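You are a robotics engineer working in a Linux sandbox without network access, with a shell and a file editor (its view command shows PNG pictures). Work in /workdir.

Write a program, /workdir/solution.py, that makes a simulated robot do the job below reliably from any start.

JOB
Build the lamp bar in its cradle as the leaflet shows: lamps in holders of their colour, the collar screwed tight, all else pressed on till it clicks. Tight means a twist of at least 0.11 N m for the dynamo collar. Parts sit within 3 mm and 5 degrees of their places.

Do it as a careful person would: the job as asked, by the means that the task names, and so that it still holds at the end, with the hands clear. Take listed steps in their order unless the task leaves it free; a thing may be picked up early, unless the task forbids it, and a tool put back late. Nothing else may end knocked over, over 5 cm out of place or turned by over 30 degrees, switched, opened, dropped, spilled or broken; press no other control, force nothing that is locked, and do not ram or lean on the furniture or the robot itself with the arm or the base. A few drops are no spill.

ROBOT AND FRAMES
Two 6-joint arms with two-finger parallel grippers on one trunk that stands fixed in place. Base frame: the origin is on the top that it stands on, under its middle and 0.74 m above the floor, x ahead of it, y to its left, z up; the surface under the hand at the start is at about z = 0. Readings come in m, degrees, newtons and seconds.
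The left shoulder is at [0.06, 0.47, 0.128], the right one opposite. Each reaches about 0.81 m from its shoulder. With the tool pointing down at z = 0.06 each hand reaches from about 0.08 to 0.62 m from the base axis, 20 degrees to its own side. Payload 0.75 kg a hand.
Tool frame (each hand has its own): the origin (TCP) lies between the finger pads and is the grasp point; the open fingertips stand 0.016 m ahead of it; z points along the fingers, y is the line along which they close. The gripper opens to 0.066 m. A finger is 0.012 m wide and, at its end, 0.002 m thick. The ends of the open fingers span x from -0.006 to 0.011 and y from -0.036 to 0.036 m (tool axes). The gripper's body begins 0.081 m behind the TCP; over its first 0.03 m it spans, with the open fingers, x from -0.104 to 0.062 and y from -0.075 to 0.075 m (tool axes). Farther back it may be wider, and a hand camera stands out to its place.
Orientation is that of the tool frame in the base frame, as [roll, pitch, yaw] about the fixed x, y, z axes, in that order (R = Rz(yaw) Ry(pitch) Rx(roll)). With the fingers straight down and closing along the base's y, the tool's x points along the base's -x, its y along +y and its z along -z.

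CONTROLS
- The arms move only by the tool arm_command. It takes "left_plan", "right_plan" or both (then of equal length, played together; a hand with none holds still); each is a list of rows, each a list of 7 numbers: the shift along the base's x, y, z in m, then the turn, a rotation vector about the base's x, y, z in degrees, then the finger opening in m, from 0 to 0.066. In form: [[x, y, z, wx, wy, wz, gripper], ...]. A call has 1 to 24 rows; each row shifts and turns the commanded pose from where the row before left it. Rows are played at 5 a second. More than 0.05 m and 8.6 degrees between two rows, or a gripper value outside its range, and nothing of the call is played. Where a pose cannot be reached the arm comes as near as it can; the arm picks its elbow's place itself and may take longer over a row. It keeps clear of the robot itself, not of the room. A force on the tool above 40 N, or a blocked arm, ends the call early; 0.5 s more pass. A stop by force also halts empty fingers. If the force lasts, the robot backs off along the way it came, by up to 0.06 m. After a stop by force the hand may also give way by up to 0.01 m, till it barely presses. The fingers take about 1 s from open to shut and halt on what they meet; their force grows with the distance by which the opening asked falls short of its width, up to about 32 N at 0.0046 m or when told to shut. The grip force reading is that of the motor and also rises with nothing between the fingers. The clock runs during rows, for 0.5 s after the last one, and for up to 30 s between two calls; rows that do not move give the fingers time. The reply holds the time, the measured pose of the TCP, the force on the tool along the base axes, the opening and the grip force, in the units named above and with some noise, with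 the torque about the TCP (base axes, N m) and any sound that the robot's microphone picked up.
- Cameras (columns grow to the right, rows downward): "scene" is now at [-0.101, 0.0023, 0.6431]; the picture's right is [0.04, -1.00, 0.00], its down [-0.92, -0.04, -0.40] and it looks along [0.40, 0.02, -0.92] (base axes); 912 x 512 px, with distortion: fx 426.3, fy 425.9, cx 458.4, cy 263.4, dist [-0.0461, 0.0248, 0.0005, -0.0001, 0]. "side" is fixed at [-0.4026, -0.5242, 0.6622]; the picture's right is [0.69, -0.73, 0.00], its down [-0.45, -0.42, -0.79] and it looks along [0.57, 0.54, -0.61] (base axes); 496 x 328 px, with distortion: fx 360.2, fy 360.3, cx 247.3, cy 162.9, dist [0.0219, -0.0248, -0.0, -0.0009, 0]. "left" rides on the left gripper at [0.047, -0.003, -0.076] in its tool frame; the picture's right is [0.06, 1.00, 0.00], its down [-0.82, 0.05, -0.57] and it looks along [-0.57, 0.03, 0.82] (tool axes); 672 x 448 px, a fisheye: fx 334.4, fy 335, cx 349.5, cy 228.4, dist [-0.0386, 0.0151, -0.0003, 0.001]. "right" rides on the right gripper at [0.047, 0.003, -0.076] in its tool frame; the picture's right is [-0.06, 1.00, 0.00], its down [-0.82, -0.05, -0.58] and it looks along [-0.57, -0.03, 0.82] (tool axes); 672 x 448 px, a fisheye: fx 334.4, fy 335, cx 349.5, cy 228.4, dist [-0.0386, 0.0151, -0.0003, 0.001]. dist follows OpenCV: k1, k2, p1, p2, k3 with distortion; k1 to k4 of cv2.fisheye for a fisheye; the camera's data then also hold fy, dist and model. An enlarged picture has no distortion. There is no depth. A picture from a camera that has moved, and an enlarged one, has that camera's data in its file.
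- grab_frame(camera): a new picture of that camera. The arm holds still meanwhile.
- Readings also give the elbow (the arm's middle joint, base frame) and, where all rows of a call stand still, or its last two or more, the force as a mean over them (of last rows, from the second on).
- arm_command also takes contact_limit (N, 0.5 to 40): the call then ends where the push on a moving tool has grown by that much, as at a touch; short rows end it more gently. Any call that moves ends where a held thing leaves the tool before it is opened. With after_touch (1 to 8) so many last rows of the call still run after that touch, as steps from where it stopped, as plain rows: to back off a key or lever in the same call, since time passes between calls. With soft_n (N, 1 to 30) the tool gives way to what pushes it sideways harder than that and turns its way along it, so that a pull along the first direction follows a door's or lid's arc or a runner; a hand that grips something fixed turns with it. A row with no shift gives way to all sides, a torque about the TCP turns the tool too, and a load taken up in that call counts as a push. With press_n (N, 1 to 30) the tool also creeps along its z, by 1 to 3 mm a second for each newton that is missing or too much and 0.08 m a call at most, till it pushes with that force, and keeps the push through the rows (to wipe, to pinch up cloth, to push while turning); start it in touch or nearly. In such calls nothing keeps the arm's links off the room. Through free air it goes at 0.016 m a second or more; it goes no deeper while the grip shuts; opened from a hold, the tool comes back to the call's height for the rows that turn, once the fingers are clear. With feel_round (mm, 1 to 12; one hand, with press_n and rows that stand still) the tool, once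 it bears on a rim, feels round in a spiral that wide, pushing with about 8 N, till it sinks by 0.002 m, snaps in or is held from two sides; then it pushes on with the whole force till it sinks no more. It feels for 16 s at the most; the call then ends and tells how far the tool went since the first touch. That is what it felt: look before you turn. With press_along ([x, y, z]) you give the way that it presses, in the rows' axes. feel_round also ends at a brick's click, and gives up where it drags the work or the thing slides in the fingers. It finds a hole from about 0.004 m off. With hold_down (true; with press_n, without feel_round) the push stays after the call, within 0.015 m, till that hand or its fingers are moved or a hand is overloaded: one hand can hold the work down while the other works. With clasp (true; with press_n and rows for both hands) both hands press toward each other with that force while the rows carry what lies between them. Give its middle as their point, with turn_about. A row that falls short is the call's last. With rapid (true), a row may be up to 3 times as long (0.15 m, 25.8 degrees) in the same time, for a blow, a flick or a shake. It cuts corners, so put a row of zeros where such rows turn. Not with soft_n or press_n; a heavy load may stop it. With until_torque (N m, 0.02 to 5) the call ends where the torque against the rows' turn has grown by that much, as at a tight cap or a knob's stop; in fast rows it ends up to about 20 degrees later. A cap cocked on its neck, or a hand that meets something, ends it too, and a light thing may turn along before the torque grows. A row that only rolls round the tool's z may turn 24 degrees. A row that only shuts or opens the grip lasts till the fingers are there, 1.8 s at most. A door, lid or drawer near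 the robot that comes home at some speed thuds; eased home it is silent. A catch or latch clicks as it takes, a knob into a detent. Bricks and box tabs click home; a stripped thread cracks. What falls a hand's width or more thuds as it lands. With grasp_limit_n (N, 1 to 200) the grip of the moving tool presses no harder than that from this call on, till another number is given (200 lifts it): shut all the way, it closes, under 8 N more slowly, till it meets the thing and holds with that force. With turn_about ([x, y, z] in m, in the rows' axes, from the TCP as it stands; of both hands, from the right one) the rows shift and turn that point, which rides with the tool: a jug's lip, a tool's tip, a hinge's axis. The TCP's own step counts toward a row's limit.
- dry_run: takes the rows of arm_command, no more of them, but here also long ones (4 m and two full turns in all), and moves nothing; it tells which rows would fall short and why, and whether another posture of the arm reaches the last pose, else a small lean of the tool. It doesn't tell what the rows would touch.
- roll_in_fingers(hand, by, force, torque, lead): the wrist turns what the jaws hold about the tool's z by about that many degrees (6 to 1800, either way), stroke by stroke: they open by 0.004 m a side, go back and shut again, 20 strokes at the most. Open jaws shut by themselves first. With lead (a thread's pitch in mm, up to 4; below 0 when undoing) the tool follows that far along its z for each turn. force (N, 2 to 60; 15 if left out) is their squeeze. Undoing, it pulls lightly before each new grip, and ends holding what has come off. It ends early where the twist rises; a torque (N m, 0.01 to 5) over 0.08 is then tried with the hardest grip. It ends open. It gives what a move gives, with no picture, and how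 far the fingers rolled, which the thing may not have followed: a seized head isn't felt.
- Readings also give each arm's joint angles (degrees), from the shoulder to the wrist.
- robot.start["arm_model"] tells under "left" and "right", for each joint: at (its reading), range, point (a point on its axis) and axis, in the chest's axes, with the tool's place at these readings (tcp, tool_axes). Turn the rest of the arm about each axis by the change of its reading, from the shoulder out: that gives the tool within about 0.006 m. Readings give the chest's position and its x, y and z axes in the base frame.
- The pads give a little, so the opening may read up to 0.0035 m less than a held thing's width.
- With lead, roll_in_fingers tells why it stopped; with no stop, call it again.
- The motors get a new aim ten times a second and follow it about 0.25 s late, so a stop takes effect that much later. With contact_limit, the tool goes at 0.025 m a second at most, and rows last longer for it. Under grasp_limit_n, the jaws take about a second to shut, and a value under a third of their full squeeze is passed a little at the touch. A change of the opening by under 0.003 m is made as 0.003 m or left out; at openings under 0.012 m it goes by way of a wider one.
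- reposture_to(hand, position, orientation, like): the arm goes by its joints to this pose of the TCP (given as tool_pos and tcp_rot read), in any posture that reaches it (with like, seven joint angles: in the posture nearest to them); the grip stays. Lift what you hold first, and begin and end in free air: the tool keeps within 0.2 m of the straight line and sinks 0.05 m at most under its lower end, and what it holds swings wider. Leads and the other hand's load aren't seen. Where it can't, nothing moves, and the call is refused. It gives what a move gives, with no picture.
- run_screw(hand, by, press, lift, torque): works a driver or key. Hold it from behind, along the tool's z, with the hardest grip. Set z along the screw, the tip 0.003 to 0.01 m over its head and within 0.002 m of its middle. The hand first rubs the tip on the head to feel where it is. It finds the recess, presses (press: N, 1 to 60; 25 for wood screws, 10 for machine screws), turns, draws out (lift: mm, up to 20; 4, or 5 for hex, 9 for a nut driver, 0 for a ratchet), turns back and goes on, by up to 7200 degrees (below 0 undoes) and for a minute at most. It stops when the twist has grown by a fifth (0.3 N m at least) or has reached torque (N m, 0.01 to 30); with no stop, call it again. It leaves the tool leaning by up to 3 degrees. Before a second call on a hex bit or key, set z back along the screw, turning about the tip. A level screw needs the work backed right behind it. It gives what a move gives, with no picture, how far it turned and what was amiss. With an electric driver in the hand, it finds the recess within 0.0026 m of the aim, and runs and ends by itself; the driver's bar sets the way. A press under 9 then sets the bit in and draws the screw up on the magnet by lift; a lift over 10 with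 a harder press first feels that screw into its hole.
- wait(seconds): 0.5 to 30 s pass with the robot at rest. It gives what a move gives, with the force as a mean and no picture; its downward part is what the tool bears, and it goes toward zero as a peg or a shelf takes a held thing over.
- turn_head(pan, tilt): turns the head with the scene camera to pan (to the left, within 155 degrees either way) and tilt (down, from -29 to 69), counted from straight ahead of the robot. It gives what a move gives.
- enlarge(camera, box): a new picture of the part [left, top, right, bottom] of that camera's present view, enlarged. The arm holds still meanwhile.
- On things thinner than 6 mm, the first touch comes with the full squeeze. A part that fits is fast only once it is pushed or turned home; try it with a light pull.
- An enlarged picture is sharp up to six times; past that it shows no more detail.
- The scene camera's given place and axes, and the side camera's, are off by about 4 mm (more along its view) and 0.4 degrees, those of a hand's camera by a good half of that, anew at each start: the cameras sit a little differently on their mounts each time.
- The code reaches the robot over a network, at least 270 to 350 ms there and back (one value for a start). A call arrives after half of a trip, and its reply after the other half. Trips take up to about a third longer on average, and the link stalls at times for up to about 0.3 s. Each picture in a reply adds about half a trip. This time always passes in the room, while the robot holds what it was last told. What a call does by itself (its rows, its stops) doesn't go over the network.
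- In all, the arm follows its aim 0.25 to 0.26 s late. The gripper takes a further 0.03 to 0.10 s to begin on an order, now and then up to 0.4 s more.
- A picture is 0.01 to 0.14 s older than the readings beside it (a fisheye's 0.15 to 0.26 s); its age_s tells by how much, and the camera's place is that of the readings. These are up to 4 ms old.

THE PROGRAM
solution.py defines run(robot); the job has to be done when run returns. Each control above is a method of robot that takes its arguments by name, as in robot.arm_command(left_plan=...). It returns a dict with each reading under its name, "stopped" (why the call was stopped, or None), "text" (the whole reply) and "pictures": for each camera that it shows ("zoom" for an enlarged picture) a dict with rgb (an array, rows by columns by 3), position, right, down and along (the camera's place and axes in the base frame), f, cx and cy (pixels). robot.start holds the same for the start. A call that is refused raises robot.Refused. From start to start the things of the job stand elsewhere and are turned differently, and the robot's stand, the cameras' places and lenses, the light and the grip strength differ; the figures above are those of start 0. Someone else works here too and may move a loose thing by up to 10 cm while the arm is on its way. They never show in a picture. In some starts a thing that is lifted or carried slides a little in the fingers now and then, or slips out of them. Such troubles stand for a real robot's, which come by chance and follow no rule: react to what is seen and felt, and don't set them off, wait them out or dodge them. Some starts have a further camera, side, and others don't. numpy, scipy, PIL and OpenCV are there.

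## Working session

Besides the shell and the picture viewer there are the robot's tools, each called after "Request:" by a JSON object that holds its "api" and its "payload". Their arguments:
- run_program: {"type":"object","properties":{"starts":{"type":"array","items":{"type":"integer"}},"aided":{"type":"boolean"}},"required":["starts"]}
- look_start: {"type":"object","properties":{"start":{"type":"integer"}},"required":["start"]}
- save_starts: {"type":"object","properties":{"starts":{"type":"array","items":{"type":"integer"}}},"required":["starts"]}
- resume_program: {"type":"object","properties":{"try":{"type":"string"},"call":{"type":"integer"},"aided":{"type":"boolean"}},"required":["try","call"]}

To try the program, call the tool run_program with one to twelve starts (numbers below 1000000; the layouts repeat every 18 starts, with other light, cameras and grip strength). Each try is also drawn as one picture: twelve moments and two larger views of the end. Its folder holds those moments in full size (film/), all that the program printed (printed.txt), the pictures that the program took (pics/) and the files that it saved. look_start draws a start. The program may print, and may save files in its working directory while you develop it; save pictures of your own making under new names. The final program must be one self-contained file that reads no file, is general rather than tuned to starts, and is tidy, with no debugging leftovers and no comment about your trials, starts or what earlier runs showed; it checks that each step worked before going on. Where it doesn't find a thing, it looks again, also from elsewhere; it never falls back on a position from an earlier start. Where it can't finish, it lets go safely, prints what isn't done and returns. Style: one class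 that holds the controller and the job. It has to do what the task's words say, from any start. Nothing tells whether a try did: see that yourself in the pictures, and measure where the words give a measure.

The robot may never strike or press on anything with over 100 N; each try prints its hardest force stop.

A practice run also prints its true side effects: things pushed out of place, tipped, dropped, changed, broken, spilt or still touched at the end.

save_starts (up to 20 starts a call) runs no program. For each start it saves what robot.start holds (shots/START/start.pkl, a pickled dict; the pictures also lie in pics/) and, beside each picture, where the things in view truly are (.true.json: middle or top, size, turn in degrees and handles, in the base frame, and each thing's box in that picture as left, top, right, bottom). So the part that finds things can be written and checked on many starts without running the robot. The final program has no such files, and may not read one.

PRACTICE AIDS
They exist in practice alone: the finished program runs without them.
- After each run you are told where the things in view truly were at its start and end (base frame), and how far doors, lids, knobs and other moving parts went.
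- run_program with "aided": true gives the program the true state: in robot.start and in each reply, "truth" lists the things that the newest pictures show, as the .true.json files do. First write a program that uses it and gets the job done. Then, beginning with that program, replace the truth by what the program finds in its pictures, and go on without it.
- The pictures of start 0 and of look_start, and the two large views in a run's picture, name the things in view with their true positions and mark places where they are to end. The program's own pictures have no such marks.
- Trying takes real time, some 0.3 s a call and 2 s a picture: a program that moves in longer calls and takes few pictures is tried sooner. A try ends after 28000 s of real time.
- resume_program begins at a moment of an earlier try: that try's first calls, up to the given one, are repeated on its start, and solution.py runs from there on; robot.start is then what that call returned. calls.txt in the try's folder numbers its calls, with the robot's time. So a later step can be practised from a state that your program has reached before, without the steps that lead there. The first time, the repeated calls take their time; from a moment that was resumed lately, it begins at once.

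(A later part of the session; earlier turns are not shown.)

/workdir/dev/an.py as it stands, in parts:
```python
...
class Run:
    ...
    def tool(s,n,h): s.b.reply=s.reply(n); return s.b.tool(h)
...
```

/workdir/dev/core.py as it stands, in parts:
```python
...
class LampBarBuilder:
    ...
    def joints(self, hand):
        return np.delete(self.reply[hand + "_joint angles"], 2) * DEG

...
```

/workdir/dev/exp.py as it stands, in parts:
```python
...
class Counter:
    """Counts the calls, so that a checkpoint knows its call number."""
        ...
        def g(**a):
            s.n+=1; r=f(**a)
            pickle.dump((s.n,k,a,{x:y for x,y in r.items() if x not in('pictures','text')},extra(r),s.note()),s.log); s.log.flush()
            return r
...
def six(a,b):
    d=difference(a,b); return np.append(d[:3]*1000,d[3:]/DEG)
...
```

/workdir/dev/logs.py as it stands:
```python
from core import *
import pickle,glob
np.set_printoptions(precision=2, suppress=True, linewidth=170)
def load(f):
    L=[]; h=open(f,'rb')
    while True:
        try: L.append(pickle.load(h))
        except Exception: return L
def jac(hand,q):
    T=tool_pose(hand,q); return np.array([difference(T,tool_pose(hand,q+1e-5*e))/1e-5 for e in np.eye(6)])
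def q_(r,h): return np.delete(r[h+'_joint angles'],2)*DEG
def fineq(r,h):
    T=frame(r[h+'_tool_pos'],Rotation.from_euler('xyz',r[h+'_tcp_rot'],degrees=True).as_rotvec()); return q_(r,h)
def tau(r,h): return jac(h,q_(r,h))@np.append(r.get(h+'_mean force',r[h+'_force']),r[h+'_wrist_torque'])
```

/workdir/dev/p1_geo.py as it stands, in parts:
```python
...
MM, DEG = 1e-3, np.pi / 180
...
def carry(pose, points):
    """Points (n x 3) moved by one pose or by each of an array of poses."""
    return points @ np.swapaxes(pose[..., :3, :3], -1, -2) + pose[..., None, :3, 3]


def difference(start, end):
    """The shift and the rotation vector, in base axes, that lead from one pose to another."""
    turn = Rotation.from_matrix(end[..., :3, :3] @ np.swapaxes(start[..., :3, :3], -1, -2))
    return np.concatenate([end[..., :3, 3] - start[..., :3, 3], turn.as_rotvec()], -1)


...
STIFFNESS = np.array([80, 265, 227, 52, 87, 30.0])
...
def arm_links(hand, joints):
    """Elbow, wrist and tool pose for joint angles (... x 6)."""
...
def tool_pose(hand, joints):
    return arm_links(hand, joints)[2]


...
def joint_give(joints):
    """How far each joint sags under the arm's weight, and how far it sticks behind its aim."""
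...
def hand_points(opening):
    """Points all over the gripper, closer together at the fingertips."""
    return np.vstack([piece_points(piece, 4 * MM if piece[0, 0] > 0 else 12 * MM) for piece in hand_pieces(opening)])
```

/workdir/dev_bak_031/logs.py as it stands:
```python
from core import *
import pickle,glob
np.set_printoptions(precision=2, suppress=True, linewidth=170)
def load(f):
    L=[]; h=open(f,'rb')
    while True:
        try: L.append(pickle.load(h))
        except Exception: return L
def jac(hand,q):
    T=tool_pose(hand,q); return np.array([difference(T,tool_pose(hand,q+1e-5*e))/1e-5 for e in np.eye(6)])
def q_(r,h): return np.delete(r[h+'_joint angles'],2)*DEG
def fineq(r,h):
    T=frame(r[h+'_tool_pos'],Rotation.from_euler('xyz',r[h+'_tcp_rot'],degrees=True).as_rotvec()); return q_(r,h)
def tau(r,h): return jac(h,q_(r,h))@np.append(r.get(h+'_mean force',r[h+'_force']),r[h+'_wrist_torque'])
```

```bash
cd /workdir/dev; cat > pop.py <<'E'
import sys
from an import *
R=Run(sys.argv[1]); a,b=map(int,sys.argv[2:4]); h=sys.argv[4]
for n in range(a,b+1):
    e=R.L[n]
    if 'left_tool_pos' not in e[3]: continue
    T={t['name']:t for t in e[3].get('truth',[])}
    s=' '.join(f"{k[:4]}{np.round((np.array(T[k]['centre'])-R.tb[:3,3])*1000,1)} t{T[k]['tilt']} y{T[k].get('yaw')}" for k in ('dynamo','dynamo collar','propeller') if k in T)
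    print(n,round(e[3]['clock']),(R.tool(n,h)[:3,3]-R.bar[:3,3])*1000,e[3][h+'_force'],e[3][h+'_gripper_width'],s,e[4].partition('heard:')[2][:10])
E
export OMP_NUM_THREADS=1; python pop.py 040_start16 645 698 right | cut -c1-210
```

```text
646 1446 [  1.57  -0.34 124.94] [-4.9, -7.7, -0.1] 0.0165 dyna[-0.  -0.1 60. ] t0 y-90.0 dyna[-0.  -0.1 45. ] t0 y-139.0 prop[-14.    1.9 109. ] t0 y-91.0 
647 1447 [  2.01   0.23 122.37] [-5.4, -6.9, -0.8] 0.0165 dyna[-0.  -0.1 60. ] t0 y-90.0 dyna[-0.  -0.1 45. ] t0 y-139.0 prop[-14.    2.9 106. ] t0 y-90.0 
648 1448 [  0.45  -1.47 119.71] [5.8, 9.9, -0.5] 0.0165 dyna[-0.  -0.1 60. ] t0 y-90.0 dyna[-0.  -0.1 45. ] t0 y-139.0 prop[-16.    0.9 104. ] t1 y-90.0 
649 1449 [  0.83  -0.09 125.52] [-1.1, -1.4, -1.9] 0.0165 dyna[-0.  -0.1 60. ] t0 y-90.0 dyna[-0.  -0.1 45. ] t0 y-139.0 prop[-15.    1.9 109. ] t0 y-90.0 
650 1451 [ -0.46   0.09 117.81] [2.6, 2.9, 1.9] 0.0165 dyna[-0.  -0.1 60. ] t0 y-90.0 dyna[-0.  -0.1 45. ] t0 y-139.0 prop[-16.    2.9 102. ] t0 y-91.0 
651 1452 [  1.27   0.02 113.42] [-4.2, -6.9, 1.6] 0.0165 dyna[ 1.  -0.1 60. ] t1 y-90.0 dyna[ 1.  -0.1 46. ] t1 y-139.0 prop[-15.    2.9  97. ] t0 y-90.0 
652 1453 [  1.27  -0.56 106.67] [1.5, 2.1, 1.4] 0.0165 dyna[ 1.  -0.1 60. ] t1 y-90.0 dyna[-0.  -0.1 45. ] t0 y-139.0 prop[-15.    1.9  90. ] t0 y-90.0  pop
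653 1454 [  0.8   -0.16 101.52] [1.0, -0.3, 2.9] 0.0165 dyna[ 1.  -0.1 60. ] t0 y-90.0 dyna[-0.  -0.1 45. ] t0 y-139.0 prop[-15.    1.9  85. ] t0 y-90.0  snap
654 1456 [ 0.04 -0.45 95.06] [1.2, 1.4, 2.2] 0.0165 dyna[-0.  -0.1 60. ] t0 y-90.0 dyna[-0.  -0.1 45. ] t0 y-139.0 prop[-16.    1.9  79. ] t0 y-90.0 
655 1457 [ 0.25 -0.23 93.82] [-3.8, -8.2, 4.2] 0.0165 dyna[-0.  -0.1 60. ] t0 y-90.0 dyna[-0.  -0.1 45. ] t0 y-139.0 prop[-16.    1.9  78. ] t0 y-90.0 
656 1458 [ 0.32  0.16 93.62] [-2.9, -4.7, 10.1] 0.0165 dyna[-0.  -0.1 60. ] t0 y-90.0 dyna[-0.  -0.1 45. ] t0 y-139.0 prop[-15.    2.9  77. ] t0 y-90.0 
657 1459 [ 0.39  0.26 93.57] [-3.9, -6.5, 13.9] 0.0165 dyna[-0.   0.9 60. ] t0 y-90.0 dyna[-0.  -0.1 45. ] t0 y-139.0 prop[-15.    2.9  77. ] t0 y-90.0 
658 1460 [ 0.38  0.28 93.47] [-3.4, -5.6, 20.1] 0.0165 dyna[-0.   0.9 60. ] t0 y-90.0 dyna[-0.  -0.1 45. ] t0 y-139.0 prop[-15.    2.9  77. ] t0 y-90.0 
659 1462 [ 0.62  0.17 92.12] [0.2, -1.0, 25.6] 0.0165 dyna[-0.   0.9 60. ] t0 y-90.0 dyna[-0.  -0.1 45. ] t0 y-139.0 prop[-15.    2.9  76. ] t0 y-90.0  snap
660 1463 [ 0.7   0.07 92.31] [4.3, 4.0, 2.6] 0.0165 dyna[-0.   0.9 60. ] t0 y-90.0 dyna[-0.  -0.1 45. ] t0 y-139.0 prop[-15.    2.9  76. ] t0 y-90.0 
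661 1464 [ 0.71  0.98 92.1 ] [2.6, 4.0, 0.5] 0.0254 dyna[-0.   0.9 60. ] t0 y-90.0 dyna[-0.  -0.1 45. ] t0 y-139.0 prop[-15.    2.9  76. ] t0 y-90.0 
662 1466 [  0.18   1.6  127.87] [-0.4, 0.3, -2.8] 0.0254 dyna[-0.   0.9 60. ] t0 y-90.0 dyna[-0.  -0.1 45. ] t0 y-139.0 prop[-15.    2.9  76. ] t0 y-90.0 
663 1482 [176.53 -67.38  54.92] [1.0, 0.6, 1.6] 0.0335 dyna[-0.   0.9 60. ] t0 y-90.0 dyna[-0.  -0.1 45. ] t0 y-139.0 prop[-15.    2.9  76. ] t0 y-90.0 
665 1484 [175.29 -65.51  34.57] [0.6, -0.1, 1.7] 0.0335 dyna[-0.   0.9 60. ] t0 y-90.0 dyna[-0.  -0.1 45. ] t0 y-139.0 prop[-15.    2.9  76. ] t0 y-90.0 
666 1485 [174.51 -66.2   22.34] [1.4, 0.6, 2.8] 0.0335 dyna[-0.   0.9 60. ] t0 y-90.0 dyna[-0.  -0.1 45. ] t0 y-139.0 prop[-15.    2.9  76. ] t0 y-90.0 
667 1486 [173.99 -66.5   22.57] [1.1, 0.4, -0.6] 0.0335 dyna[-0.   0.9 60. ] t0 y-90.0 dyna[-0.  -0.1 45. ] t0 y-139.0 prop[-15.    2.9  76. ] t0 y-90.0 
668 1487 [174.2  -66.4   22.66] [0.0, 0.0, -0.8] 0.0167 dyna[-0.   0.9 60. ] t0 y-90.0 dyna[-0.  -0.1 45. ] t0 y-139.0 prop[-15.    2.9  76. ] t0 y-90.0 
669 1489 [175.09 -65.16  58.82] [-0.6, -1.1, -2.4] 0.0167 dyna[-0.   0.9 60. ] t0 y-90.0 dyna[-0.  -0.1 45. ] t0 y-139.0 prop[-15.    2.9  76. ] t0 y-90.0 
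670 1494 [-16.44  -5.82 121.3 ] [0.3, -0.5, 0.6] 0.0167 dyna[-0.   0.9 60. ] t0 y-90.0 dyna[-0.  -0.1 45. ] t0 y-139.0 prop[-15.    2.9  76. ] t0 y-90.0 
674 1499 [-13.39  -2.82 112.35] [-1.8, 1.4, 2.2] 0.0167 dyna[-0.   0.9 60. ] t0 y-90.0 dyna[-0.  -0.1 45. ] t0 y-139.0 prop[-15.    2.9  76. ] t0 y-90.0 
675 1500 [-12.55  -3.16 106.52] [-0.8, -0.1, 1.2] 0.0167 dyna[-0.   0.9 60. ] t0 y-90.0 dyna[-0.  -0.1 45. ] t0 y-139.0 prop[-15.    2.9  76. ] t0 y-90.0 
676 1501 [-12.27  -2.78 101.56] [0.4, -1.5, 1.9] 0.0167 dyna[ 1.  -0.1 60. ] t0 y-90.0 dyna[ 1.  -0.1 45. ] t0 y-139.0 prop[-15.    1.9  76. ] t0 y-90.0 
677 1502 [-12.37  -2.27  98.35] [-2.2, -1.1, 4.6] 0.0167 dyna[ 1.   0.9 60. ] t0 y-90.0 dyna[ 1.   0.9 45. ] t0 y-139.0 prop[-15.    2.9  76. ] t0 y-90.0 
678 1503 [-12.47  -2.26  98.25] [-1.6, -4.6, 8.0] 0.0167 dyna[ 1.   0.9 60. ] t0 y-90.0 dyna[ 1.   0.9 45. ] t0 y-139.0 prop[-15.    2.9  76. ] t0 y-90.0 
679 1504 [-12.53  -2.36  97.91] [-1.4, -5.2, 15.4] 0.0167 dyna[ 1.   0.9 60. ] t0 y-90.0 dyna[ 1.   0.9 45. ] t0 y-139.0 prop[-15.    2.9  76. ] t0 y-90.0 
680 1505 [-12.53  -2.36  97.91] [-1.3, -4.1, 15.1] 0.0167 dyna[ 1.   0.9 60. ] t0 y-90.0 dyna[ 1.   0.9 45. ] t0 y-139.0 prop[-15.    2.9  76. ] t0 y-90.0 
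681 1506 [-12.42  -2.27  98.01] [-2.2, -5.2, 15.2] 0.0167 dyna[ 1.   0.9 60. ] t0 y-90.0 dyna[ 1.   0.9 45. ] t0 y-139.0 prop[-15.    2.9  76. ] t0 y-90.0 
682 1508 [-10.91   0.62 103.75] [0.0, -4.2, -3.0] 0.0167 dyna[ 2.   1.9 63. ] t3 y-90.0 dyna[ 1.   0.9 48. ] t1 y-139.0 prop[-14.    4.9  80. ] t3 y-90.0  pop
683 1509 [-10.26   2.92 106.8 ] [-0.4, -0.4, -2.2] 0.0227 dyna[-0.   0.9 60. ] t1 y-90.0 dyna[-0.  -0.1 45. ] t0 y-139.0 prop[-16.    3.9  76. ] t1 y-91.0 
684 1510 [ -7.64   1.8  108.02] [-0.1, -2.1, -0.4] 0.0143 dyna[ 1.   1.9 60. ] t2 y-90.0 dyna[-0.   0.9 45. ] t0 y-139.0 prop[-15.    3.9  76. ] t2 y-91.0 
685 1512 [ -6.18  -0.36 108.2 ] [-2.1, -8.9, 6.5] 0.0138 dyna[ 1.   0.9 60. ] t1 y-90.0 dyna[ 1.   0.9 45. ] t0 y-139.0 prop[-15.    2.9  77. ] t1 y-91.0  snap
686 1513 [ -6.06  -0.18 108.19] [-1.9, -15.0, 9.8] 0.0138 dyna[ 1.   0.9 60. ] t1 y-90.0 dyna[ 1.   0.9 45. ] t1 y-139.0 prop[-15.    2.9  77. ] t1 y-91.0 
687 1514 [ -6.31  -0.28 108.02] [-3.7, -6.7, 16.1] 0.0138 dyna[ 1.   0.9 60. ] t1 y-90.0 dyna[ 1.   0.9 45. ] t0 y-139.0 prop[-15.    2.9  77. ] t1 y-91.0 
688 1515 [ -6.58  -0.25 107.85] [-3.2, -6.8, 16.2] 0.0138 dyna[ 1.   0.9 60. ] t0 y-90.0 dyna[ 1.   0.9 45. ] t0 y-139.0 prop[-15.    2.9  77. ] t0 y-91.0 
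689 1516 [ -6.68  -0.29 107.74] [-2.3, -7.0, 17.3] 0.0138 dyna[ 1.   0.9 60. ] t0 y-90.0 dyna[ 1.   0.9 45. ] t0 y-139.0 prop[-15.    2.9  76. ] t0 y-91.0 
690 1517 [ -6.64  -0.19 107.66] [-3.1, -8.3, 16.4] 0.0138 dyna[ 1.   0.9 60. ] t0 y-90.0 dyna[ 1.   0.9 45. ] t0 y-139.0 prop[-15.    2.9  76. ] t0 y-91.0 
691 1519 [ -6.74  -0.18 107.56] [-2.1, -7.2, 17.0] 0.0138 dyna[ 1.   0.9 60. ] t0 y-90.0 dyna[ 1.   0.9 45. ] t0 y-139.0 prop[-15.    2.9  76. ] t0 y-91.0 
692 1521 [ -5.25  -0.26 108.56] [-2.9, -11.6, 9.0] 0.0138 dyna[ 1.   0.9 60. ] t0 y-90.0 dyna[ 1.   0.9 45. ] t0 y-139.0 prop[-15.    2.9  76. ] t0 y-90.0 
693 1523 [ -5.3   -0.02 108.59] [-1.4, -8.0, 16.7] 0.0138 dyna[ 1.   0.9 60. ] t0 y-90.0 dyna[ 1.   0.9 45. ] t0 y-139.0 prop[-15.    2.9  76. ] t0 y-90.0 
694 1525 [ -5.6   -0.62 107.16] [-2.4, -6.9, 16.5] 0.0138 dyna[ 1.   0.9 60. ] t0 y-90.0 dyna[ 1.   0.9 45. ] t0 y-139.0 prop[-15.    2.9  76. ] t0 y-90.0  snap
695 1526 [ -0.08  11.46 133.83] [0.3, -1.1, -3.1] 0.0003 dyna[ 2.   4.9 74. ] t6 y-89.0 dyna[ 1.   2.9 60. ] t5 y-139.0 prop[-13.    8.9  91. ] t6 y-89.0  pop
696 1528 [ -0.57  14.83 136.85] [0.2, -0.5, -1.8] 0.0259 dyna[-0.  -0.1 60. ] t0 y-89.0 dyna[-0.  -0.1 45. ] t0 y-139.0 prop[-16.    1.9  76. ] t0 y-90.0 
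697 1530 [  3.96  29.6  207.42] [0.6, 0.3, -2.5] 0.0259 dyna[-0.  -0.1 60. ] t0 y-89.0 dyna[-0.  -0.1 45. ] t0 y-139.0 prop[-16.    1.9  76. ] t0 y-90.0 
698 1535 [ 156.68 -415.43  284.35] [4.0, -0.5, 1.1] 0.0259 dyna[-0.  -0.1 60. ] t0 y-89.0 dyna[-0.  -0.1 45. ] t0 y-139.0 prop[-16.    1.9  76. ] t0 y-90.0 
```

```bash
cd /workdir/dev; cat > ex.py <<'E'
import sys
from an import *
R=Run(sys.argv[1]); a,b=map(int,sys.argv[2:4])
for n in range(a,b+1):
    e=R.L[n]
    if e[1]!='arm_command': continue
    k,p=next(iter(e[2].items())); p=np.array(p)
    print(n,len(p),np.round(p[:,:3].sum(0)*1000,1),np.round(p[:,3:6].sum(0),1),e[4][:260])
E
export OMP_NUM_THREADS=1; python ex.py 040_start16 676 698 | cut -c1-330
cat > texts.py <<'E'
import sys,glob,re,collections
from logs import load
import core
C=collections.Counter(); W={}
for d in sorted(glob.glob('/workdir/runs/0[34]*')):
    try: L=load(d+'/log.pkl')
    except Exception as e: continue
    for e in L:
        if e[1]=='arm_command':
            for part in e[4].split('|'):
                k=re.sub(r'[-\d.]+','#',part.strip())[:170]; C[k]+=1; W.setdefault(k,[]).append(f"{d[-11:].strip('/s')}:{e[0]}")
for k,c in C.most_common(30): print(c,k,W[k][-3:] if c<400 else '')
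E
python texts.py
```

```text
676 1 [-3.   2.  -4.5] [0.2 0.1 0.3] right joints allow a turn about the tool's z of: [10.0, -110.0]
677 2 [-2.1 -0.3 -6.7] [-0.4  0.   0.3] right joints allow a turn about the tool's z of: [10.0, -110.0]
678 1 [ 0.2 -0.3 -2.2] [ 0.1  0.1 -0.1] right joints allow a turn about the tool's z of: [10.0, -110.0]
679 2 [ 0.3 -4.  -9.8] [-1.   1.1 -0.7] right joints allow a turn about the tool's z of: [0.0, -110.0]
680 2 [ 1.6 -4.  -8.7] [-1.3  0.7 -0.5] right hand out of reach, approached as far as the arm can: row 1 (row 1: the arm would meet the robot's body; short by 0.004 m and 1.0 degrees) | right joints allow a turn about the tool's z of: [0.0, -110.0]
681 2 [-1.1 -3.  -7.8] [-0.8  0.7 -0.3] right hand out of reach, approached as far as the arm can: row 1 (row 1: the arm would meet the robot's body; short by 0.004 m and 1.0 degrees) | right joints allow a turn about the tool's z of: [0.0, -110.0]
682 3 [ 1.7 13.3 37.9] [ 4.4 -3.1  1. ] right joints allow a turn about the tool's z of: [230.0, -110.0] | heard: pop
683 1 [0. 0. 0.] [0. 0. 0.] right joints allow a turn about the tool's z of: [230.0, -110.0]
684 1 [0. 0. 0.] [0. 0. 0.] right joints allow a turn about the tool's z of: [230.0, -110.0]
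685 3 [  1.5  -1.1 -12.5] [-1.1 -0.7 -0.1] right joints allow a turn about the tool's z of: [230.0, -110.0] | heard: snap
686 1 [-2.2  1.8 -4. ] [-0.3  1.1 -0.3] right joints allow a turn about the tool's z of: [230.0, -110.0]
687 3 [  0.1  -7.5 -12.3] [-1.9  0.3 -0. ] right joints allow a turn about the tool's z of: [230.0, -110.0]
688 2 [  1.3  -5.4 -10.6] [-1.   1.2 -1. ] right hand out of reach, approached as far as the arm can: row 1 (row 1: the arm would meet the robot's body; short by 0.005 m and 1.0 degrees) | right joints allow a turn about the tool's z of: [10.0, -110.0]
689 2 [-0.2  0.3 -5.8] [-0.1  1.  -0.5] right joints allow a turn about the tool's z of: [0.0, -110.0]
690 1 [-1.5 -0.3 -3.5] [-0.2  0.5 -0.1] right hand out of reach, approached as far as the arm can: row 1 (row 1: the arm would meet the robot's body; short by 0.004 m and 1.0 degrees) | right joints allow a turn about the tool's z of: [0.0, -110.0]
691 4 [-2.3 -5.1 -3.2] [-0.1 -3.5  0.4] right joints allow a turn about the tool's z of: [0.0, -110.0]
692 6 [ 2.4  7.5 15.9] [ 0.9  6.2 -0.3] right joints allow a turn about the tool's z of: [240.0, -110.0]
693 4 [ -1.8  -5.7 -12.9] [-3.1  1.9  0.4] right joints allow a turn about the tool's z of: [10.0, -100.0]
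694 5 [ 0.1 -2.5 -1.4] [ 3.6 -2.  -0.6] right joints allow a turn about the tool's z of: [10.0, -110.0] | heard: snap
695 4 [ 9.3 19.2 60.6] [ 5.2 -2.1  0.8] right joints allow a turn about the tool's z of: [240.0, -110.0] | heard: pop
696 1 [0. 0. 0.] [0. 0. 0.] right joints allow a turn about the tool's z of: [240.0, -110.0]
697 5 [ 9.8 10.2 74.8] [ 3.7 -1.   0.4] right joints allow a turn about the tool's z of: [250.0, -100.0]
698 24 [ 160.5 -461.2   58.6] [  80.6   37.5 -155.3] right joints allow a turn about the tool's z of: [170.0, -170.0]
5831 right joints allow a turn about the tool's z of: [#, #] 
5384 left joints allow a turn about the tool's z of: [#, #] 
1248 stops so far: #, the hardest at # N 
1105 hardest press of base, trunk or arm so far: # N 
1105 stops so far: # 
296 heard: snap ['040_start17:688', '040_start17:718', '040_start17:741']
40 the left upper arm leant on something, up to # N ['039_start8:731', '039_start8:732', '039_start8:733']
22 stopped in row # (left hand): the arm was blocked (upper arm on something outside); the commanded pose is now the measured one ['039_start8:705', '039_start8:731', '039_start8:732']
14 left hand out of reach, approached as far as the arm can: row # (row #: the arm can't take that pose from this posture; short by # m and # degrees) ['032_start5:264', '039_start10:450', '040_start17:460']
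13 stopped in row # (left hand): the force on the tool passed its limit at # N (the readings are from after the stop); the commanded pose is now the measured one ['034_start0:811', '040_start15:283', '040_start15:285']
13 heard: pop ['040_start16:652', '040_start16:682', '040_start16:695']
8 left hand out of reach, approached as far as the arm can: row # (row #: the arm would meet the robot's body; short by # m and # degrees) ['035_start2:400', '035_start2:401', '035_start2:502']
6 right hand out of reach, approached as far as the arm can: row # (row #: the arm can't take that pose from this posture; short by # m and # degrees) ['032_start0:607', '032_start3:465', '039_start9:575']
6 right hand out of reach, approached as far as the arm can: row # (row #: joint # at its end (# is at the shoulder); short by # m and # degrees) ['039_start9:117', '040_start15:117', '040_start16:158']
4 right hand out of reach, approached as far as the arm can: row # (row #: the arm would meet the robot's body; short by # m and # degrees) ['040_start16:681', '040_start16:688', '040_start16:690']
3 heard: thud ['031_start0:76', '035_start1:390', '040_start14:71']
2 stopped in row # (left hand): the held thing left the tool; the commanded pose is now the measured one ['031_start0:434', '040_start14:71']
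2 stopped in row # (right hand): the force on the tool passed its limit at # N (the readings are from after the stop); the commanded pose is now the measured one ['031_start1:352', '031_start1:403']
2 stopped in row # (right hand): the held thing left the tool; the commanded pose is now the measured one ['040_start13:68', '040_start13:89']
```

```bash
cd /workdir/dev; cat p6_plan.py; grep -n "def joint_loads" -A14 p1_geo.py; grep -n "def joint_give" -A14 p1_geo.py; grep -n "STIFFNESS" p1_geo.py
```

```text
    # ------------------------------------------------------------ planning

    @staticmethod
    def pinch_width(kind, grasp):
        if abs(grasp[2, 1]) > 0.7:
            return np.ptp(PARTS[kind].hull[:, 2])
        return (13.5 if kind == "blinker" and abs(grasp[0, 1]) > 0.7 else PINCH[kind][2]) * MM

    @staticmethod
    def approaches(kind, pose, to_fit):
        """How a hand may be turned to a part, in the part's frame, as (cost, heading, lean, roll)."""
        up = pose[2, :3]
        if abs(up[2]) < 0.7:
            headings = bearing(up) + np.array([0, -15, 15] + [-30, 30] * (not to_fit)) * DEG
            leans = [40, 45, 52, 60, 75, 90, 105, 120, 135]
        else:
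            headings, leans = np.arange(12) * 30 * DEG, [0, 25, 45] if up[2] > 0 else [180, 155, 135]
        sides = np.unique(np.round(headings / (90 * DEG)) % 4) * 90 * DEG if kind == "blinker" else headings
        ways = [(0, heading, lean * DEG, 0) for heading, lean in product(sides, leans)
                if not to_fit or lean <= (0 if kind == "collar" else 60)]
        if abs(up[2]) < 0.7 and not to_fit and kind != "dynamo":
            ways += [(1.5, heading, 90 * DEG, 90 * DEG) for heading in headings]
        return ways

    @staticmethod
    def blade_cost(tools):
        """What it costs that the fingertips, open or shut, come near the propeller's blades or brush them."""
        tips = carry(tools, np.array(list(product(np.linspace(-4, 9, 6), (-18, -14, -10, 10, 14, 18), [16]))) * MM)
        room, raised = (np.min([blade.gap(tips + lift * EZ) for blade in BLADES], (0, 2)) for lift in (0, 1.5 * MM))
        return np.where(raised > 0, 2 * (1 - ramp(room, 0, 2 * MM)), np.inf)

    def grasps(self, kind, pose, things, to_fit):
        """Ways to pinch a part where it rests, across or end to end, as (cost, the tool's pose in its frame)."""
        low, high, _ = np.array(PINCH[kind]) * MM
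        ends, axis = PARTS[kind].hull[:, 2], np.outer(np.arange(low + MM / 2, high, MM), EZ)
        found = []
        for own, heading, lean, endwise in self.approaches(kind, pose, to_fit):
            heights = [(ends.min() + ends.max()) / 2] if endwise else np.arange(low + MM, high + 6 * MM, MM)
            heights, depths = np.meshgrid(heights, np.arange(0, 0.021, MM))
            grasps = (frame(np.outer(heights, EZ)) @ leaning((0, 0, 0), heading, lean, endwise)
                      @ frame(np.outer(depths - FINGERTIP, EZ)))
            width = self.pinch_width(kind, grasps[0])
            for roll in 0, np.pi:
                tools = grasps @ turned(EZ, roll) @ frame(-PAD_MIDDLE * EX)
                x, _, z = np.moveaxis(carry(inverse(tools), axis) - PAD_MIDDLE * EX, -1, 0)
                pad = ramp(np.minimum(FINGERTIP - z, 5 * MM + 0.32 * (FINGERTIP - z) - abs(x)), 0, 2.5 * MM).sum(1)
                tips = carry(tools, np.array(list(product((-4, 9), (-1, 1), [1]))) * [MM, width / 2, FINGERTIP])
                room = self.gaps(carry(pose, tips), things).min(1)
                foot = tips[..., 2].min(1) - low if to_fit else np.ones(len(tips))
                cost = (4 / (pad + 0.1) + 0.3 * (1 - ramp(room, 0, 2.5 * MM)) + 20 * abs(depths.ravel() - 0.007)
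                        + 0.4 * (1 - ramp(foot, 0, 4 * MM)))
                if kind == "propeller":
                    cost += self.blade_cost(tools)
                cost[(room < MM) | (foot < 1.5 * MM) | (pad < 2)] = np.inf
                if np.isfinite(cost).any():
                    found.append((own + cost.min() + 2 * abs((pose @ tools[0])[2, 1]), tools[cost.argmin()]))
        return found

    def reach(self, hand, tools, openings, things, margin=0.3 * MM, press=False):
        """For tool poses that are come at from above: the cost (inf if not possible) and posture of each."""
        postures = self.postures(hand, tools)
        hover = self.postures(hand, above(tools, HOVER))
        room = np.minimum(joint_room(postures), joint_room(hover))
        postures = np.nan_to_num(postures)
        cost = (2 * (1 - ramp(room, 2 * DEG, 15 * DEG)) + 0.6 * (1 - ramp(abs(postures[..., 4]), 5 * DEG, 25 * DEG))
                + 0.15 * norm(postures[..., [3, 5]]) + 1.5 * (1 - ramp(postures[..., 2], 25 * DEG, 70 * DEG)))
        if press:
            cost += 60 * norm(joint_loads(hand, postures, np.zeros(3), -EZ) / STIFFNESS)
            cost += 4 * ramp(norm(tools[:, None, :2, 3] - SHOULDER[hand][:2]), 0.54, 0.62)
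        cost[(room < 3 * DEG) | (abs(np.nan_to_num(hover) - postures).max(-1) > 40 * DEG)] = np.inf
        postures, cost = postures[np.arange(len(cost)), cost.argmin(1)], cost.min(1)
        fine = np.isfinite(cost)
        if fine.any():
            spare = np.min([self.clearance(hand, postures[fine], opening, things) for opening in openings], 0)
            raised = self.clearance(hand, self.postures_near(hand, above(tools[fine], 4 * MM), postures[fine]),
                                    max(openings), things)
            cost[fine] += np.where(spare > margin, 2 * (1 - ramp(raised, 0, 4.5 * MM)), np.inf)
        return cost, postures

    def postures_near(self, hand, tools, like):
        options = self.postures(hand, tools)
        return options[np.arange(len(like)), np.nan_to_num(norm(options - like[:, None]), nan=99).argmin(1)]

    def picks(self, kind, pose, things, to_fit):
        """Ways to pick a part up, the best first."""
        found, by_width = [], {}
        for own, grasp in self.grasps(kind, pose, things, to_fit):
            by_width.setdefault(self.pinch_width(kind, grasp), []).append((own, grasp))
        for hand, (width, grasps) in product(SIDE, by_width.items()):
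            for extra, penalty in (0.016, 0), (0.009, 0.4), (0.005, 1.2):
                if not grasps:
                    break
                tools = pose @ np.array([grasp for _, grasp in grasps])
                costs, postures = self.reach(hand, tools, (width, width + extra), things)
                found += [SimpleNamespace(cost=cost + own + penalty + self.restlessness * self.chance.random(),
                                          hand=hand, grasp=grasp, posture=posture, opening=width + extra, rest=None)
                          for cost, posture, (own, grasp) in zip(costs, postures, grasps) if np.isfinite(cost)]
                grasps = [grasp for grasp, cost in zip(grasps, costs) if cost > 1]
        return sorted(found, key=lambda pick: pick.cost)

    def fits(self, kind, hand, grasp, seat, things, margin=1.3 * MM):
        """Ways to bring a part so held to its seat, best in the head's view: costs, its poses there, postures."""
        turns = np.array(FITTING_TURNS.get(kind, range(0, 360, 15))) * DEG
        poses, width = seat @ turned(EZ, turns), self.pinch_width(kind, grasp)
        costs, postures = self.reach(hand, poses @ grasp, (width + 0.009,), things, margin, press=True)
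        spots, eye = carry(seat, PARTS[kind].spots[0][::8, :3]), self.wide["scene"].pose[:3, 3]
        rays = spots[:, None] + unit(eye - spots)[:, None] * np.geomspace(0.003, 0.25, 24)[:, None]
        for k in np.flatnonzero(np.isfinite(costs)):
            hidden = inside_hand(carry(inverse(poses[k] @ grasp), rays), width).any(1).mean()
            costs[k] += 1.5 * ramp(hidden, 0.4, 0.85) * (kind != "collar")
        return costs, poses, postures

    def plan_direct(self, kind, pose, seat, things):
        """The best pick from which a part can go straight to its seat, or None."""
        best = None
        for pick in self.picks(kind, pose, things, to_fit=True):
            if best and pick.cost > best.cost - 0.2:
                break
            pick.cost += self.fits(kind, pick.hand, pick.grasp, seat, things)[0].min()
            pick.cost += TOP_VIEW_COST[kind] * (pick.grasp[2, 0] > 0.1)
            if np.isfinite(pick.cost) and (best is None or pick.cost < best.cost):
                best = pick
        return best

    def free_spots(self, hand, things):
        """A few places on the table, with room around them, where a hand works well."""
        grid = floor_grid(0.02).reshape(-1, 3)
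        inside = carry(inverse(self.furniture["bar"]), grid)
        grid = grid[(abs(inside[:, 1]) < 0.36) & (inside[:, 0] > -0.2) & (inside[:, 0] < 0.17)]
        grid = grid[norm(grid - self.furniture["bar"][:3, 3]) > PARTS["propeller"].radius + 0.03]
        room = np.min([thing.gap(carry(inverse(pose), grid + 5 * MM * EZ)) for thing, pose in things], 0)
        cost = (abs(norm(grid[:, :2] - SHOULDER[hand][:2]) - 0.38) + 0.5 * norm(grid - self.furniture["bar"][:3, 3])
                - 4 * np.minimum(room, 0.065))
        spots = []
        for spot in grid[room > 0.03][np.argsort(cost[room > 0.03])]:
            if len(spots) < 4 and all(norm(spot - other) > 0.07 for other in spots):
                spots.append(spot)
        return spots

    @staticmethod
    def rests(kind, grasp, spot, tilt, hand):
        """Poses in which a part so held may be put down at a spot; a lying one has its top toward a shoulder."""
        thing = PARTS[kind]
        rolled = turned(EY, tilt) @ turned(EZ, np.arange(0, 360, 90 if kind == "blinker" else 5) * DEG)
        heights = (rolled @ grasp)[:, 2]
        upright = rolled[np.argmin(3 * abs(heights[:, 1]) + heights[:, 2]) if tilt else 0] @ frame(-thing.middle)
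        headings = bearing(SHOULDER[hand] - spot) + np.array([0, -30, 30] if tilt else range(0, 360, 45)) * DEG
        return shifted(turned(EZ, headings) @ upright, spot - carry(upright, thing.hull)[:, 2].min() * EZ)

    def put_downs(self, kind, pick, spots, tilt, things):
        """The pick, once for each pose in which it can put its part down at one of the spots."""
        rests = [(rest, (k, hand, turn)) for k, spot in enumerate(spots) for hand in SIDE
                 if 0.25 < norm(spot - SHOULDER[hand]) < 0.6
                 for turn, rest in enumerate(self.rests(kind, pick.grasp, spot, tilt, hand))]
        if not rests:
            return []
        tools = shifted(np.array([rest for rest, _ in rests]), 2 * MM * EZ) @ pick.grasp
        costs, postures = self.reach(pick.hand, tools, (self.pinch_width(kind, pick.grasp) + 0.01,), things)
        return [SimpleNamespace(**{**vars(pick), "cost": pick.cost + cost, "rest": rest, "rest_posture": posture,
                                   "where": where if tilt else where[0]})
                for (rest, where), cost, posture in zip(rests, costs, postures)
                if np.isfinite(cost) and self.gaps(carry(rest, PARTS[kind].cloud) + 2 * MM * EZ, things).min() > 0]

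    def yet_to_come(self, kind):
        """The parts, as (shape, pose), that are not fitted now but may be by the time that one of a kind is."""
        last = max(k for k, step in enumerate(STEPS) if any(other == kind for other, _, _ in step))
        return [(PARTS[other], self.seat(y, z)) for step in STEPS[:last + (KIT[kind] > 1)] for other, y, z in step]

    def plan_move(self, kind, pose, seat, things, limit=np.inf):
        """The best pick, with a pose to put the part down in from which it is easy to fit; or None."""
        picks = self.picks(kind, pose, things, to_fit=False)
        spots = [spot for hand in SIDE for spot in self.free_spots(hand, things)]
        for tilt in [0, 90 * DEG] if kind in STANDING else [90 * DEG]:
            options = [option for hand in SIDE for pick in [pick for pick in picks if pick.hand == hand][:8]
                       for option in self.put_downs(kind, pick, spots, tilt, things)]
            options.sort(key=lambda option: option.cost)
            best, tried = None, set()
            for option in options:
                if option.where not in tried and option.cost + 1 < (best.cost if best else limit):
                    tried.add(option.where)
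                    onward = self.plan_direct(kind, option.rest, seat, things)
                    option.cost += 0.5 + (onward.cost if onward else 20 + norm(option.rest[:3, 3] - seat[:3, 3]))
                    if option.cost < (best.cost if best else limit):
                        best = option
            if best:
                return best
        return None

    def choose(self, kind, seat):
        """The part to handle next for a seat, and how: straight to the seat, or to a better place first.

        Where nothing can be taken clear of everything, the fingers may nudge what is next to it.
        """
        parts = sorted(self.loose_parts(kind), key=lambda part: part.failures + norm(part.pose[:3, 3] - seat[:3, 3]))
        for nudging in 0, 2 * MM, 4 * MM, 8 * MM:
            best, chosen = np.inf, None
            for direct, part in product([True, False], parts):
                if best < part.failures + (1.3 if direct else 2.6):
                    continue
                things = [(shrunk(thing, nudging), pose) for thing, pose in self.surroundings(without=part)]
                pick = (self.plan_direct(kind, part.pose, seat, things) if direct
                        else self.plan_move(kind, part.pose, seat, things, best - part.failures))
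                if pick and pick.cost + part.failures < best:
                    best, chosen = pick.cost + part.failures, (part, pick)
            if chosen:
                return chosen
        raise Trouble(f"no way to take a {kind}")

    def seat(self, y, z):
        return self.furniture["bar"] @ frame((0, y * MM, z * MM))

181:def joint_loads(hand, joints, point, force):
182-    """The torques with which the joints (... x 6) push a point of the tool with a force."""
183-    spots = carry(tool_pose(hand, joints[..., None, :] + 1e-4 * np.vstack([np.zeros(6), np.eye(6)])), point[None])
184-    return (spots[..., 1:, 0, :] - spots[..., :1, 0, :]) @ force / 1e-4
185-
186-
187-def hand_pieces(opening):
188-    """The gripper as convex pieces, each given by two cross sections (z, x from, x to, y from, y to)."""
189-    gap = opening / MM / 2
190-    pieces = [[(-81, -23, 23, -75, 75), (-112, -23, 23, -75, 75)],
191-              [(-112, -30, 30, -30, 30), (-215, -30, 30, -30, 30)],
192-              [(-68, 42, 56, -9, 9), (-88, 20, 63, -9, 9)],
193-              [(-95, -95, -50, -27, 27), (-128, -108, -25, -27, 27)],
194-              [(-128, -108, -25, -27, 27), (-148, -70, -25, -27, 27)]]
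195-    finger = [(16, -4, 9, 0, 2), (-32, -21, 23, 5, 26), (-50, -27, 29, 7, 30), (-81, -23, 23, 9, 30)]
172:def joint_give(joints):
173-    """How far each joint sags under the arm's weight, and how far it sticks behind its aim."""
174-    upper = joints[1] + UPPER_BEND
175-    out = UPPER_ARM * np.sin(upper) + FOREARM * np.sin(joints[1] + joints[2])
176-    sag = np.array([0, 0.1 + 2.3 * out, 0.5, 0, 0, 0])
177-    stick = np.array([0.26, 0.15 + 1.2 * out, 0.52, 0.2, 0.15, 0.25])
178-    return sag * DEG, stick * DEG
179-
180-
181-def joint_loads(hand, joints, point, force):
182-    """The torques with which the joints (... x 6) push a point of the tool with a force."""
183-    spots = carry(tool_pose(hand, joints[..., None, :] + 1e-4 * np.vstack([np.zeros(6), np.eye(6)])), point[None])
184-    return (spots[..., 1:, 0, :] - spots[..., :1, 0, :]) @ force / 1e-4
185-
186-
122:STIFFNESS = np.array([80, 265, 227, 52, 87, 30.0])
```

```bash
cd /workdir/dev; cat > aimf.py <<'E'
import sys
from an import *
def est(h,r):
    q=np.delete(r[h+'_joint angles'],2)*DEG
    P=tool_pose(h,q+1e-4*np.vstack([np.zeros(6),np.eye(6)]))
    J=difference(P[:1].repeat(6,0),P[1:])/1e-4
    return q,q-joint_give(q)[0]-J@np.append(r[h+'_force'],r[h+'_wrist_torque'])/STIFFNESS
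D=[]
for d in ['039_start8','039_start9','039_start10','040_start12','040_start13','040_start15','040_start16']:
    R=Run(d)
    for n,e in R.L.items():
        if e[1]!='arm_command' or not e[5] or not e[5][2]: continue
        h=next(iter(e[2]))[:-5]; r=e[3]
        if r[h+'_force'][2]<6 or r['stopped']: continue
        q,a=est(h,r); t=e[5][0][h]
        x=six(tool_pose(h,a),tool_pose(h,t)); y=six(tool_pose(h,q-joint_give(q)[0]),tool_pose(h,t))
        D.append([*x,*y])
        if d=='040_start16' and n>675: print(n,x.round(1),y.round(1),'short'*('out of reach' in e[4]))
D=np.array(D); print(len(D)); print(np.percentile(D[:,:6],[2,16,50,84,98],axis=0).round(1)); print(np.percentile(D[:,6:],[2,16,50,84,98],axis=0).round(1))
E
export OMP_NUM_THREADS=1; python aimf.py; grep -n "def difference" -A8 p1_geo.py
```

```text
678 [-1.3 -2.  -2.9 -0.5 -0.6  0.1] [ -2.6  -2.3 -12.5  -1.2   0.2   0.4] 
679 [ 1.3 -2.5 -0.3 -0.4 -0.3 -0.2] [ -2.2  -6.3 -21.5  -2.3   1.7  -0.2] 
680 [ 2.4 -5.7 -8.8 -1.6  0.4 -0.5] [ -0.6 -10.3 -30.1  -3.6   2.4  -0.7] short
681 [ -0.6  -8.9 -17.1  -2.5   1.2  -0.6] [ -1.7 -13.3 -37.9  -4.4   3.1  -1. ] short
685 [ -0.8  -7.6 -18.1  -2.6   0.8  -0.6] [ -4.4  -3.  -23.1  -2.7   1.2   0.7] 
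686 [  3.5 -10.3 -18.9  -2.7   1.6  -1.7] [ -7.2  -1.3 -27.   -2.8   2.5   0.9] 
687 [ -6.7  -5.  -16.8  -2.5   1.1   0.7] [ -6.5  -8.6 -38.9  -4.5   3.1   0.6] 
688 [ -3.5 -11.4 -27.1  -3.4   2.4  -0.8] [ -5.3 -14.3 -49.6  -5.5   4.5  -0.6] short
689 [ -0.2 -11.7 -31.2  -3.5   3.3  -1.6] [ -4.7 -14.3 -55.4  -5.6   5.6  -1.2] 
690 [ -3.1 -12.4 -36.2  -3.9   3.9  -1.7] [ -6.2 -14.1 -58.4  -5.7   6.1  -1.3] short
691 [ -3.5 -16.9 -37.8  -3.5   0.3  -1.6] [ -8.5 -19.2 -61.6  -5.8   2.5  -1. ] 
692 [ -2.8 -18.  -40.3  -3.9   1.   -1.8] [ -8.9 -11.9 -48.3  -4.    1.9  -0.1] 
693 [ -1.7 -17.  -38.6  -4.1   0.4  -1.4] [-10.6 -17.6 -61.3  -6.    2.6  -0.6] 
694 [ -5.8 -16.5 -38.8  -3.6  -0.1  -0.7] [ -9.3 -19.2 -60.6  -5.2   2.1  -0.8] 
594
[[-6.4 -4.7 -9.  -1.5 -0.5 -0.9]
 [-3.  -2.  -4.  -0.5 -0.1 -0.4]
 [-0.9 -0.2 -1.9 -0.   0.2  0. ]
 [ 1.2  1.6 -0.5  0.4  0.6  0.4]
 [ 3.9  3.3  1.1  0.9  1.1  0.9]]
[[-11.3 -26.6 -43.   -7.5  -0.7  -0.9]
 [ -6.7 -10.3 -26.6  -3.8   0.2  -0.4]
 [ -3.1  -3.1 -14.8  -1.2   0.8  -0.1]
 [  0.2   5.7  -8.    2.4   1.9   0.4]
 [  3.2  15.7  -4.1   5.5   3.8   0.7]]
59:def difference(start, end):
60-    """The shift and the rotation vector, in base axes, that lead from one pose to another."""
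61-    turn = Rotation.from_matrix(end[..., :3, :3] @ np.swapaxes(start[..., :3, :3], -1, -2))
62-    return np.concatenate([end[..., :3, 3] - start[..., :3, 3], turn.as_rotvec()], -1)
63-
64-
65-def moved(pose, steps):
66-    """The pose shifted and turned about its own origin, in base axes."""
67-    return frame(pose[:3, 3] + steps[..., :3], steps[..., 3:6]) @ frame(-pose[:3, 3]) @ pose
```

```bash
cd /workdir/dev; sed -n 120,171p p1_geo.py; sed -n 187,228p p1_geo.py; cat > gd.py <<'E'
from an import *
R=Run('040_start16'); h='right'
for n in 670,678,679,687:
    e=R.L[n]; a=e[5][0][h]; q=np.delete(e[3][h+'_joint angles'],2)*DEG
    for tag,j in ('q',q),('aim',a):
        el,wr,T=arm_links(h,j); pts=hand_points(0.017); P=carry(T,pts); g=TRUNK.gap(P); i=g.argmin()
        F=el+(wr-el)*np.linspace(0,1,20)[:,None]
        print(n,tag,round(g[i]*1000,1),pts[i]*1000,P[i]*1000,'fore',TRUNK.gap(F).min()*1000, 'wrist',wr*1000)
E
python gd.py
```

```text
JOINT_RANGE = np.array([[-175, 175], [-104, 70], [2, 178], [-175, 175], [-105, 126], [-175, 175]]) * DEG
FLANGE = turned(EY, 90 * DEG)
STIFFNESS = np.array([80, 265, 227, 52, 87, 30.0])
FULLY_OPEN, FINGERTIP, PAD_MIDDLE = 0.066, 0.016, 0.0025


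def arm_links(hand, joints):
    """Elbow, wrist and tool pose for joint angles (... x 6)."""
    side, q = SIDE[hand], np.moveaxis(joints, -1, 0)
    waist = shifted(turned(EZ, side * q[0]), SHOULDER[hand])
    elbow = waist @ turned(EY, q[1] + UPPER_BEND) @ frame(UPPER_ARM * EZ)
    wrist = elbow @ turned(EY, q[2] - UPPER_BEND - np.pi / 2) @ frame(FOREARM * EX)
    tool = wrist @ turned(EX, side * q[3]) @ turned(EY, q[4]) @ turned(EX, side * q[5])
    return elbow[..., :3, 3], wrist[..., :3, 3], tool @ FLANGE @ frame(HAND_LENGTH * EZ)


def upper_arm_corners(hand, joints):
    """The two sides (... x 2 x 3) of the upper arm's bend, which stands out backward."""
    upper = shifted(turned(EZ, SIDE[hand] * joints[..., 0]), SHOULDER[hand]) @ turned(EY, joints[..., 1])
    return carry(upper, np.array([[0.01, 0.04, 0.3], [0.01, -0.04, 0.3]]))


def tool_pose(hand, joints):
    return arm_links(hand, joints)[2]


def solve_arm(hand, tool):
    """Both sets of joint angles (... x 2 x 6) for tool poses; nan where out of reach."""
    side = SIDE[hand]
    wrist = tool[..., :3, 3] - HAND_LENGTH * tool[..., :3, 2] - SHOULDER[hand]
    out, up, span = norm(wrist[..., :2]), wrist[..., 2], norm(wrist)
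    cosine = (UPPER_ARM ** 2 + span ** 2 - FOREARM ** 2) / (2 * UPPER_ARM * span)
    waist = np.arctan2(wrist[..., 1], wrist[..., 0])
    upper = np.arctan2(out, up) - np.arccos(np.clip(cosine, -1, 1))
    lower = np.arctan2(out - UPPER_ARM * np.sin(upper), up - UPPER_ARM * np.cos(upper))
    rest = np.swapaxes(turned(EZ, waist) @ turned(EY, lower - np.pi / 2), -1, -2)[..., :3, :3]
    rest = rest @ tool[..., :3, :3] @ FLANGE[:3, :3].T
    joints = np.stack([np.stack([
        side * waist, upper - UPPER_BEND, lower - upper + UPPER_BEND,
        side * np.arctan2(flip * rest[..., 1, 0], -flip * rest[..., 2, 0]),
        flip * np.arccos(np.clip(rest[..., 0, 0], -1, 1)),
        side * np.arctan2(flip * rest[..., 0, 1], flip * rest[..., 0, 2])], -1) for flip in (1, -1)], -2)
    joints[cosine >= 1] = np.nan
    return joints


def joint_room(joints):
    """How far the nearest joint is from the end of its range (negative: beyond it or out of reach)."""
    room = np.minimum(joints - JOINT_RANGE[:, 0], JOINT_RANGE[:, 1] - joints).min(-1)
    return np.nan_to_num(room, nan=-1.0)


def hand_pieces(opening):
    """The gripper as convex pieces, each given by two cross sections (z, x from, x to, y from, y to)."""
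    gap = opening / MM / 2
    pieces = [[(-81, -23, 23, -75, 75), (-112, -23, 23, -75, 75)],
              [(-112, -30, 30, -30, 30), (-215, -30, 30, -30, 30)],
              [(-68, 42, 56, -9, 9), (-88, 20, 63, -9, 9)],
              [(-95, -95, -50, -27, 27), (-128, -108, -25, -27, 27)],
              [(-128, -108, -25, -27, 27), (-148, -70, -25, -27, 27)]]
    finger = [(16, -4, 9, 0, 2), (-32, -21, 23, 5, 26), (-50, -27, 29, 7, 30), (-81, -23, 23, 9, 30)]
    for side in (1, -1):
        cuts = [(z, x0, x1, side * (gap + y0), side * (gap + y1)) for z, x0, x1, y0, y1 in finger]
        pieces += [list(pair) for pair in zip(cuts, cuts[1:])]
    return np.array(pieces) * MM


def inside_hand(points, opening):
    """Which points, given in the tool's frame, lie within the gripper."""
    first, second = np.swapaxes(hand_pieces(opening), 0, 1)
    x, y, z = np.moveaxis(points[..., None, :], -1, 0)
    share = (z - first[:, 0]) / (second[:, 0] - first[:, 0])
    _, x0, x1, y0, y1 = np.moveaxis(first + share[..., None] * (second - first), -1, 0)
    return ((share > 0) & (share < 1) & (x > x0) & (x < x1) & ((y - y0) * (y - y1) < 0)).any(-1)


def piece_points(piece, spacing):
    """Points on the skin of one piece of the gripper."""
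    points = []
    for share in np.linspace(0, 1, int(abs(piece[1, 0] - piece[0, 0]) / spacing) + 2):
        z, x0, x1, y0, y1 = piece[0] + share * (piece[1] - piece[0])
        x, y = np.meshgrid(*[np.linspace(a, b, int(abs(b - a) / spacing) + 2) for a, b in ((x0, x1), (y0, y1))])
        skin = np.ones(x.shape, bool)
        skin[1:-1, 1:-1] = share in (0, 1)
        points.append(np.stack([x[skin], y[skin], np.full(skin.sum(), z)], -1))
    return np.vstack(points)


@lru_cache
def hand_points(opening):
    """Points all over the gripper, closer together at the fingertips."""
    return np.vstack([piece_points(piece, 4 * MM if piece[0, 0] > 0 else 12 * MM) for piece in hand_pieces(opening)])


670 q -0.2 [ -96.14  -27.   -128.  ] [ 30.17 -29.85 103.9 ] fore 52.227854938550614 wrist [ 25.65 -60.94 222.93]
670 aim -0.1 [-108.  -27. -128.] [ 26.79 -29.87  97.02] fore 53.65980219386382 wrist [ 27.1  -60.17 226.09]
678 q -1.4 [ -89.  -27. -138.] [ 29.83 -28.59  87.71] fore 48.046285598769586 wrist [ 27.58 -58.09 195.5 ]
678 aim -1.0 [ -78.33  -27.   -138.  ] [ 32.02 -27.46  96.3 ] fore 47.70285578382204 wrist [ 25.75 -59.15 194.61]
679 q -1.4 [ -89.  -27. -138.] [ 29.75 -28.56  85.92] fore 47.70037610017841 wrist [ 26.87 -58.23 193.65]
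679 aim -0.3 [ -78.33  -27.   -138.  ] [ 32.01 -29.67  90.03] fore 49.073963919922164 wrist [ 27.31 -59.65 188.97]
687 q 2.9 [ -89.  -27. -138.] [ 35.93 -23.41  88.69] fore 46.309152567808184 wrist [ 28.09 -55.34 195.52]
687 aim 0.5 [ -78.33  -27.   -138.  ] [ 33.54 -29.81  80.4 ] fore 46.19818485476637 wrist [ 27.02 -58.02 179.76]
```

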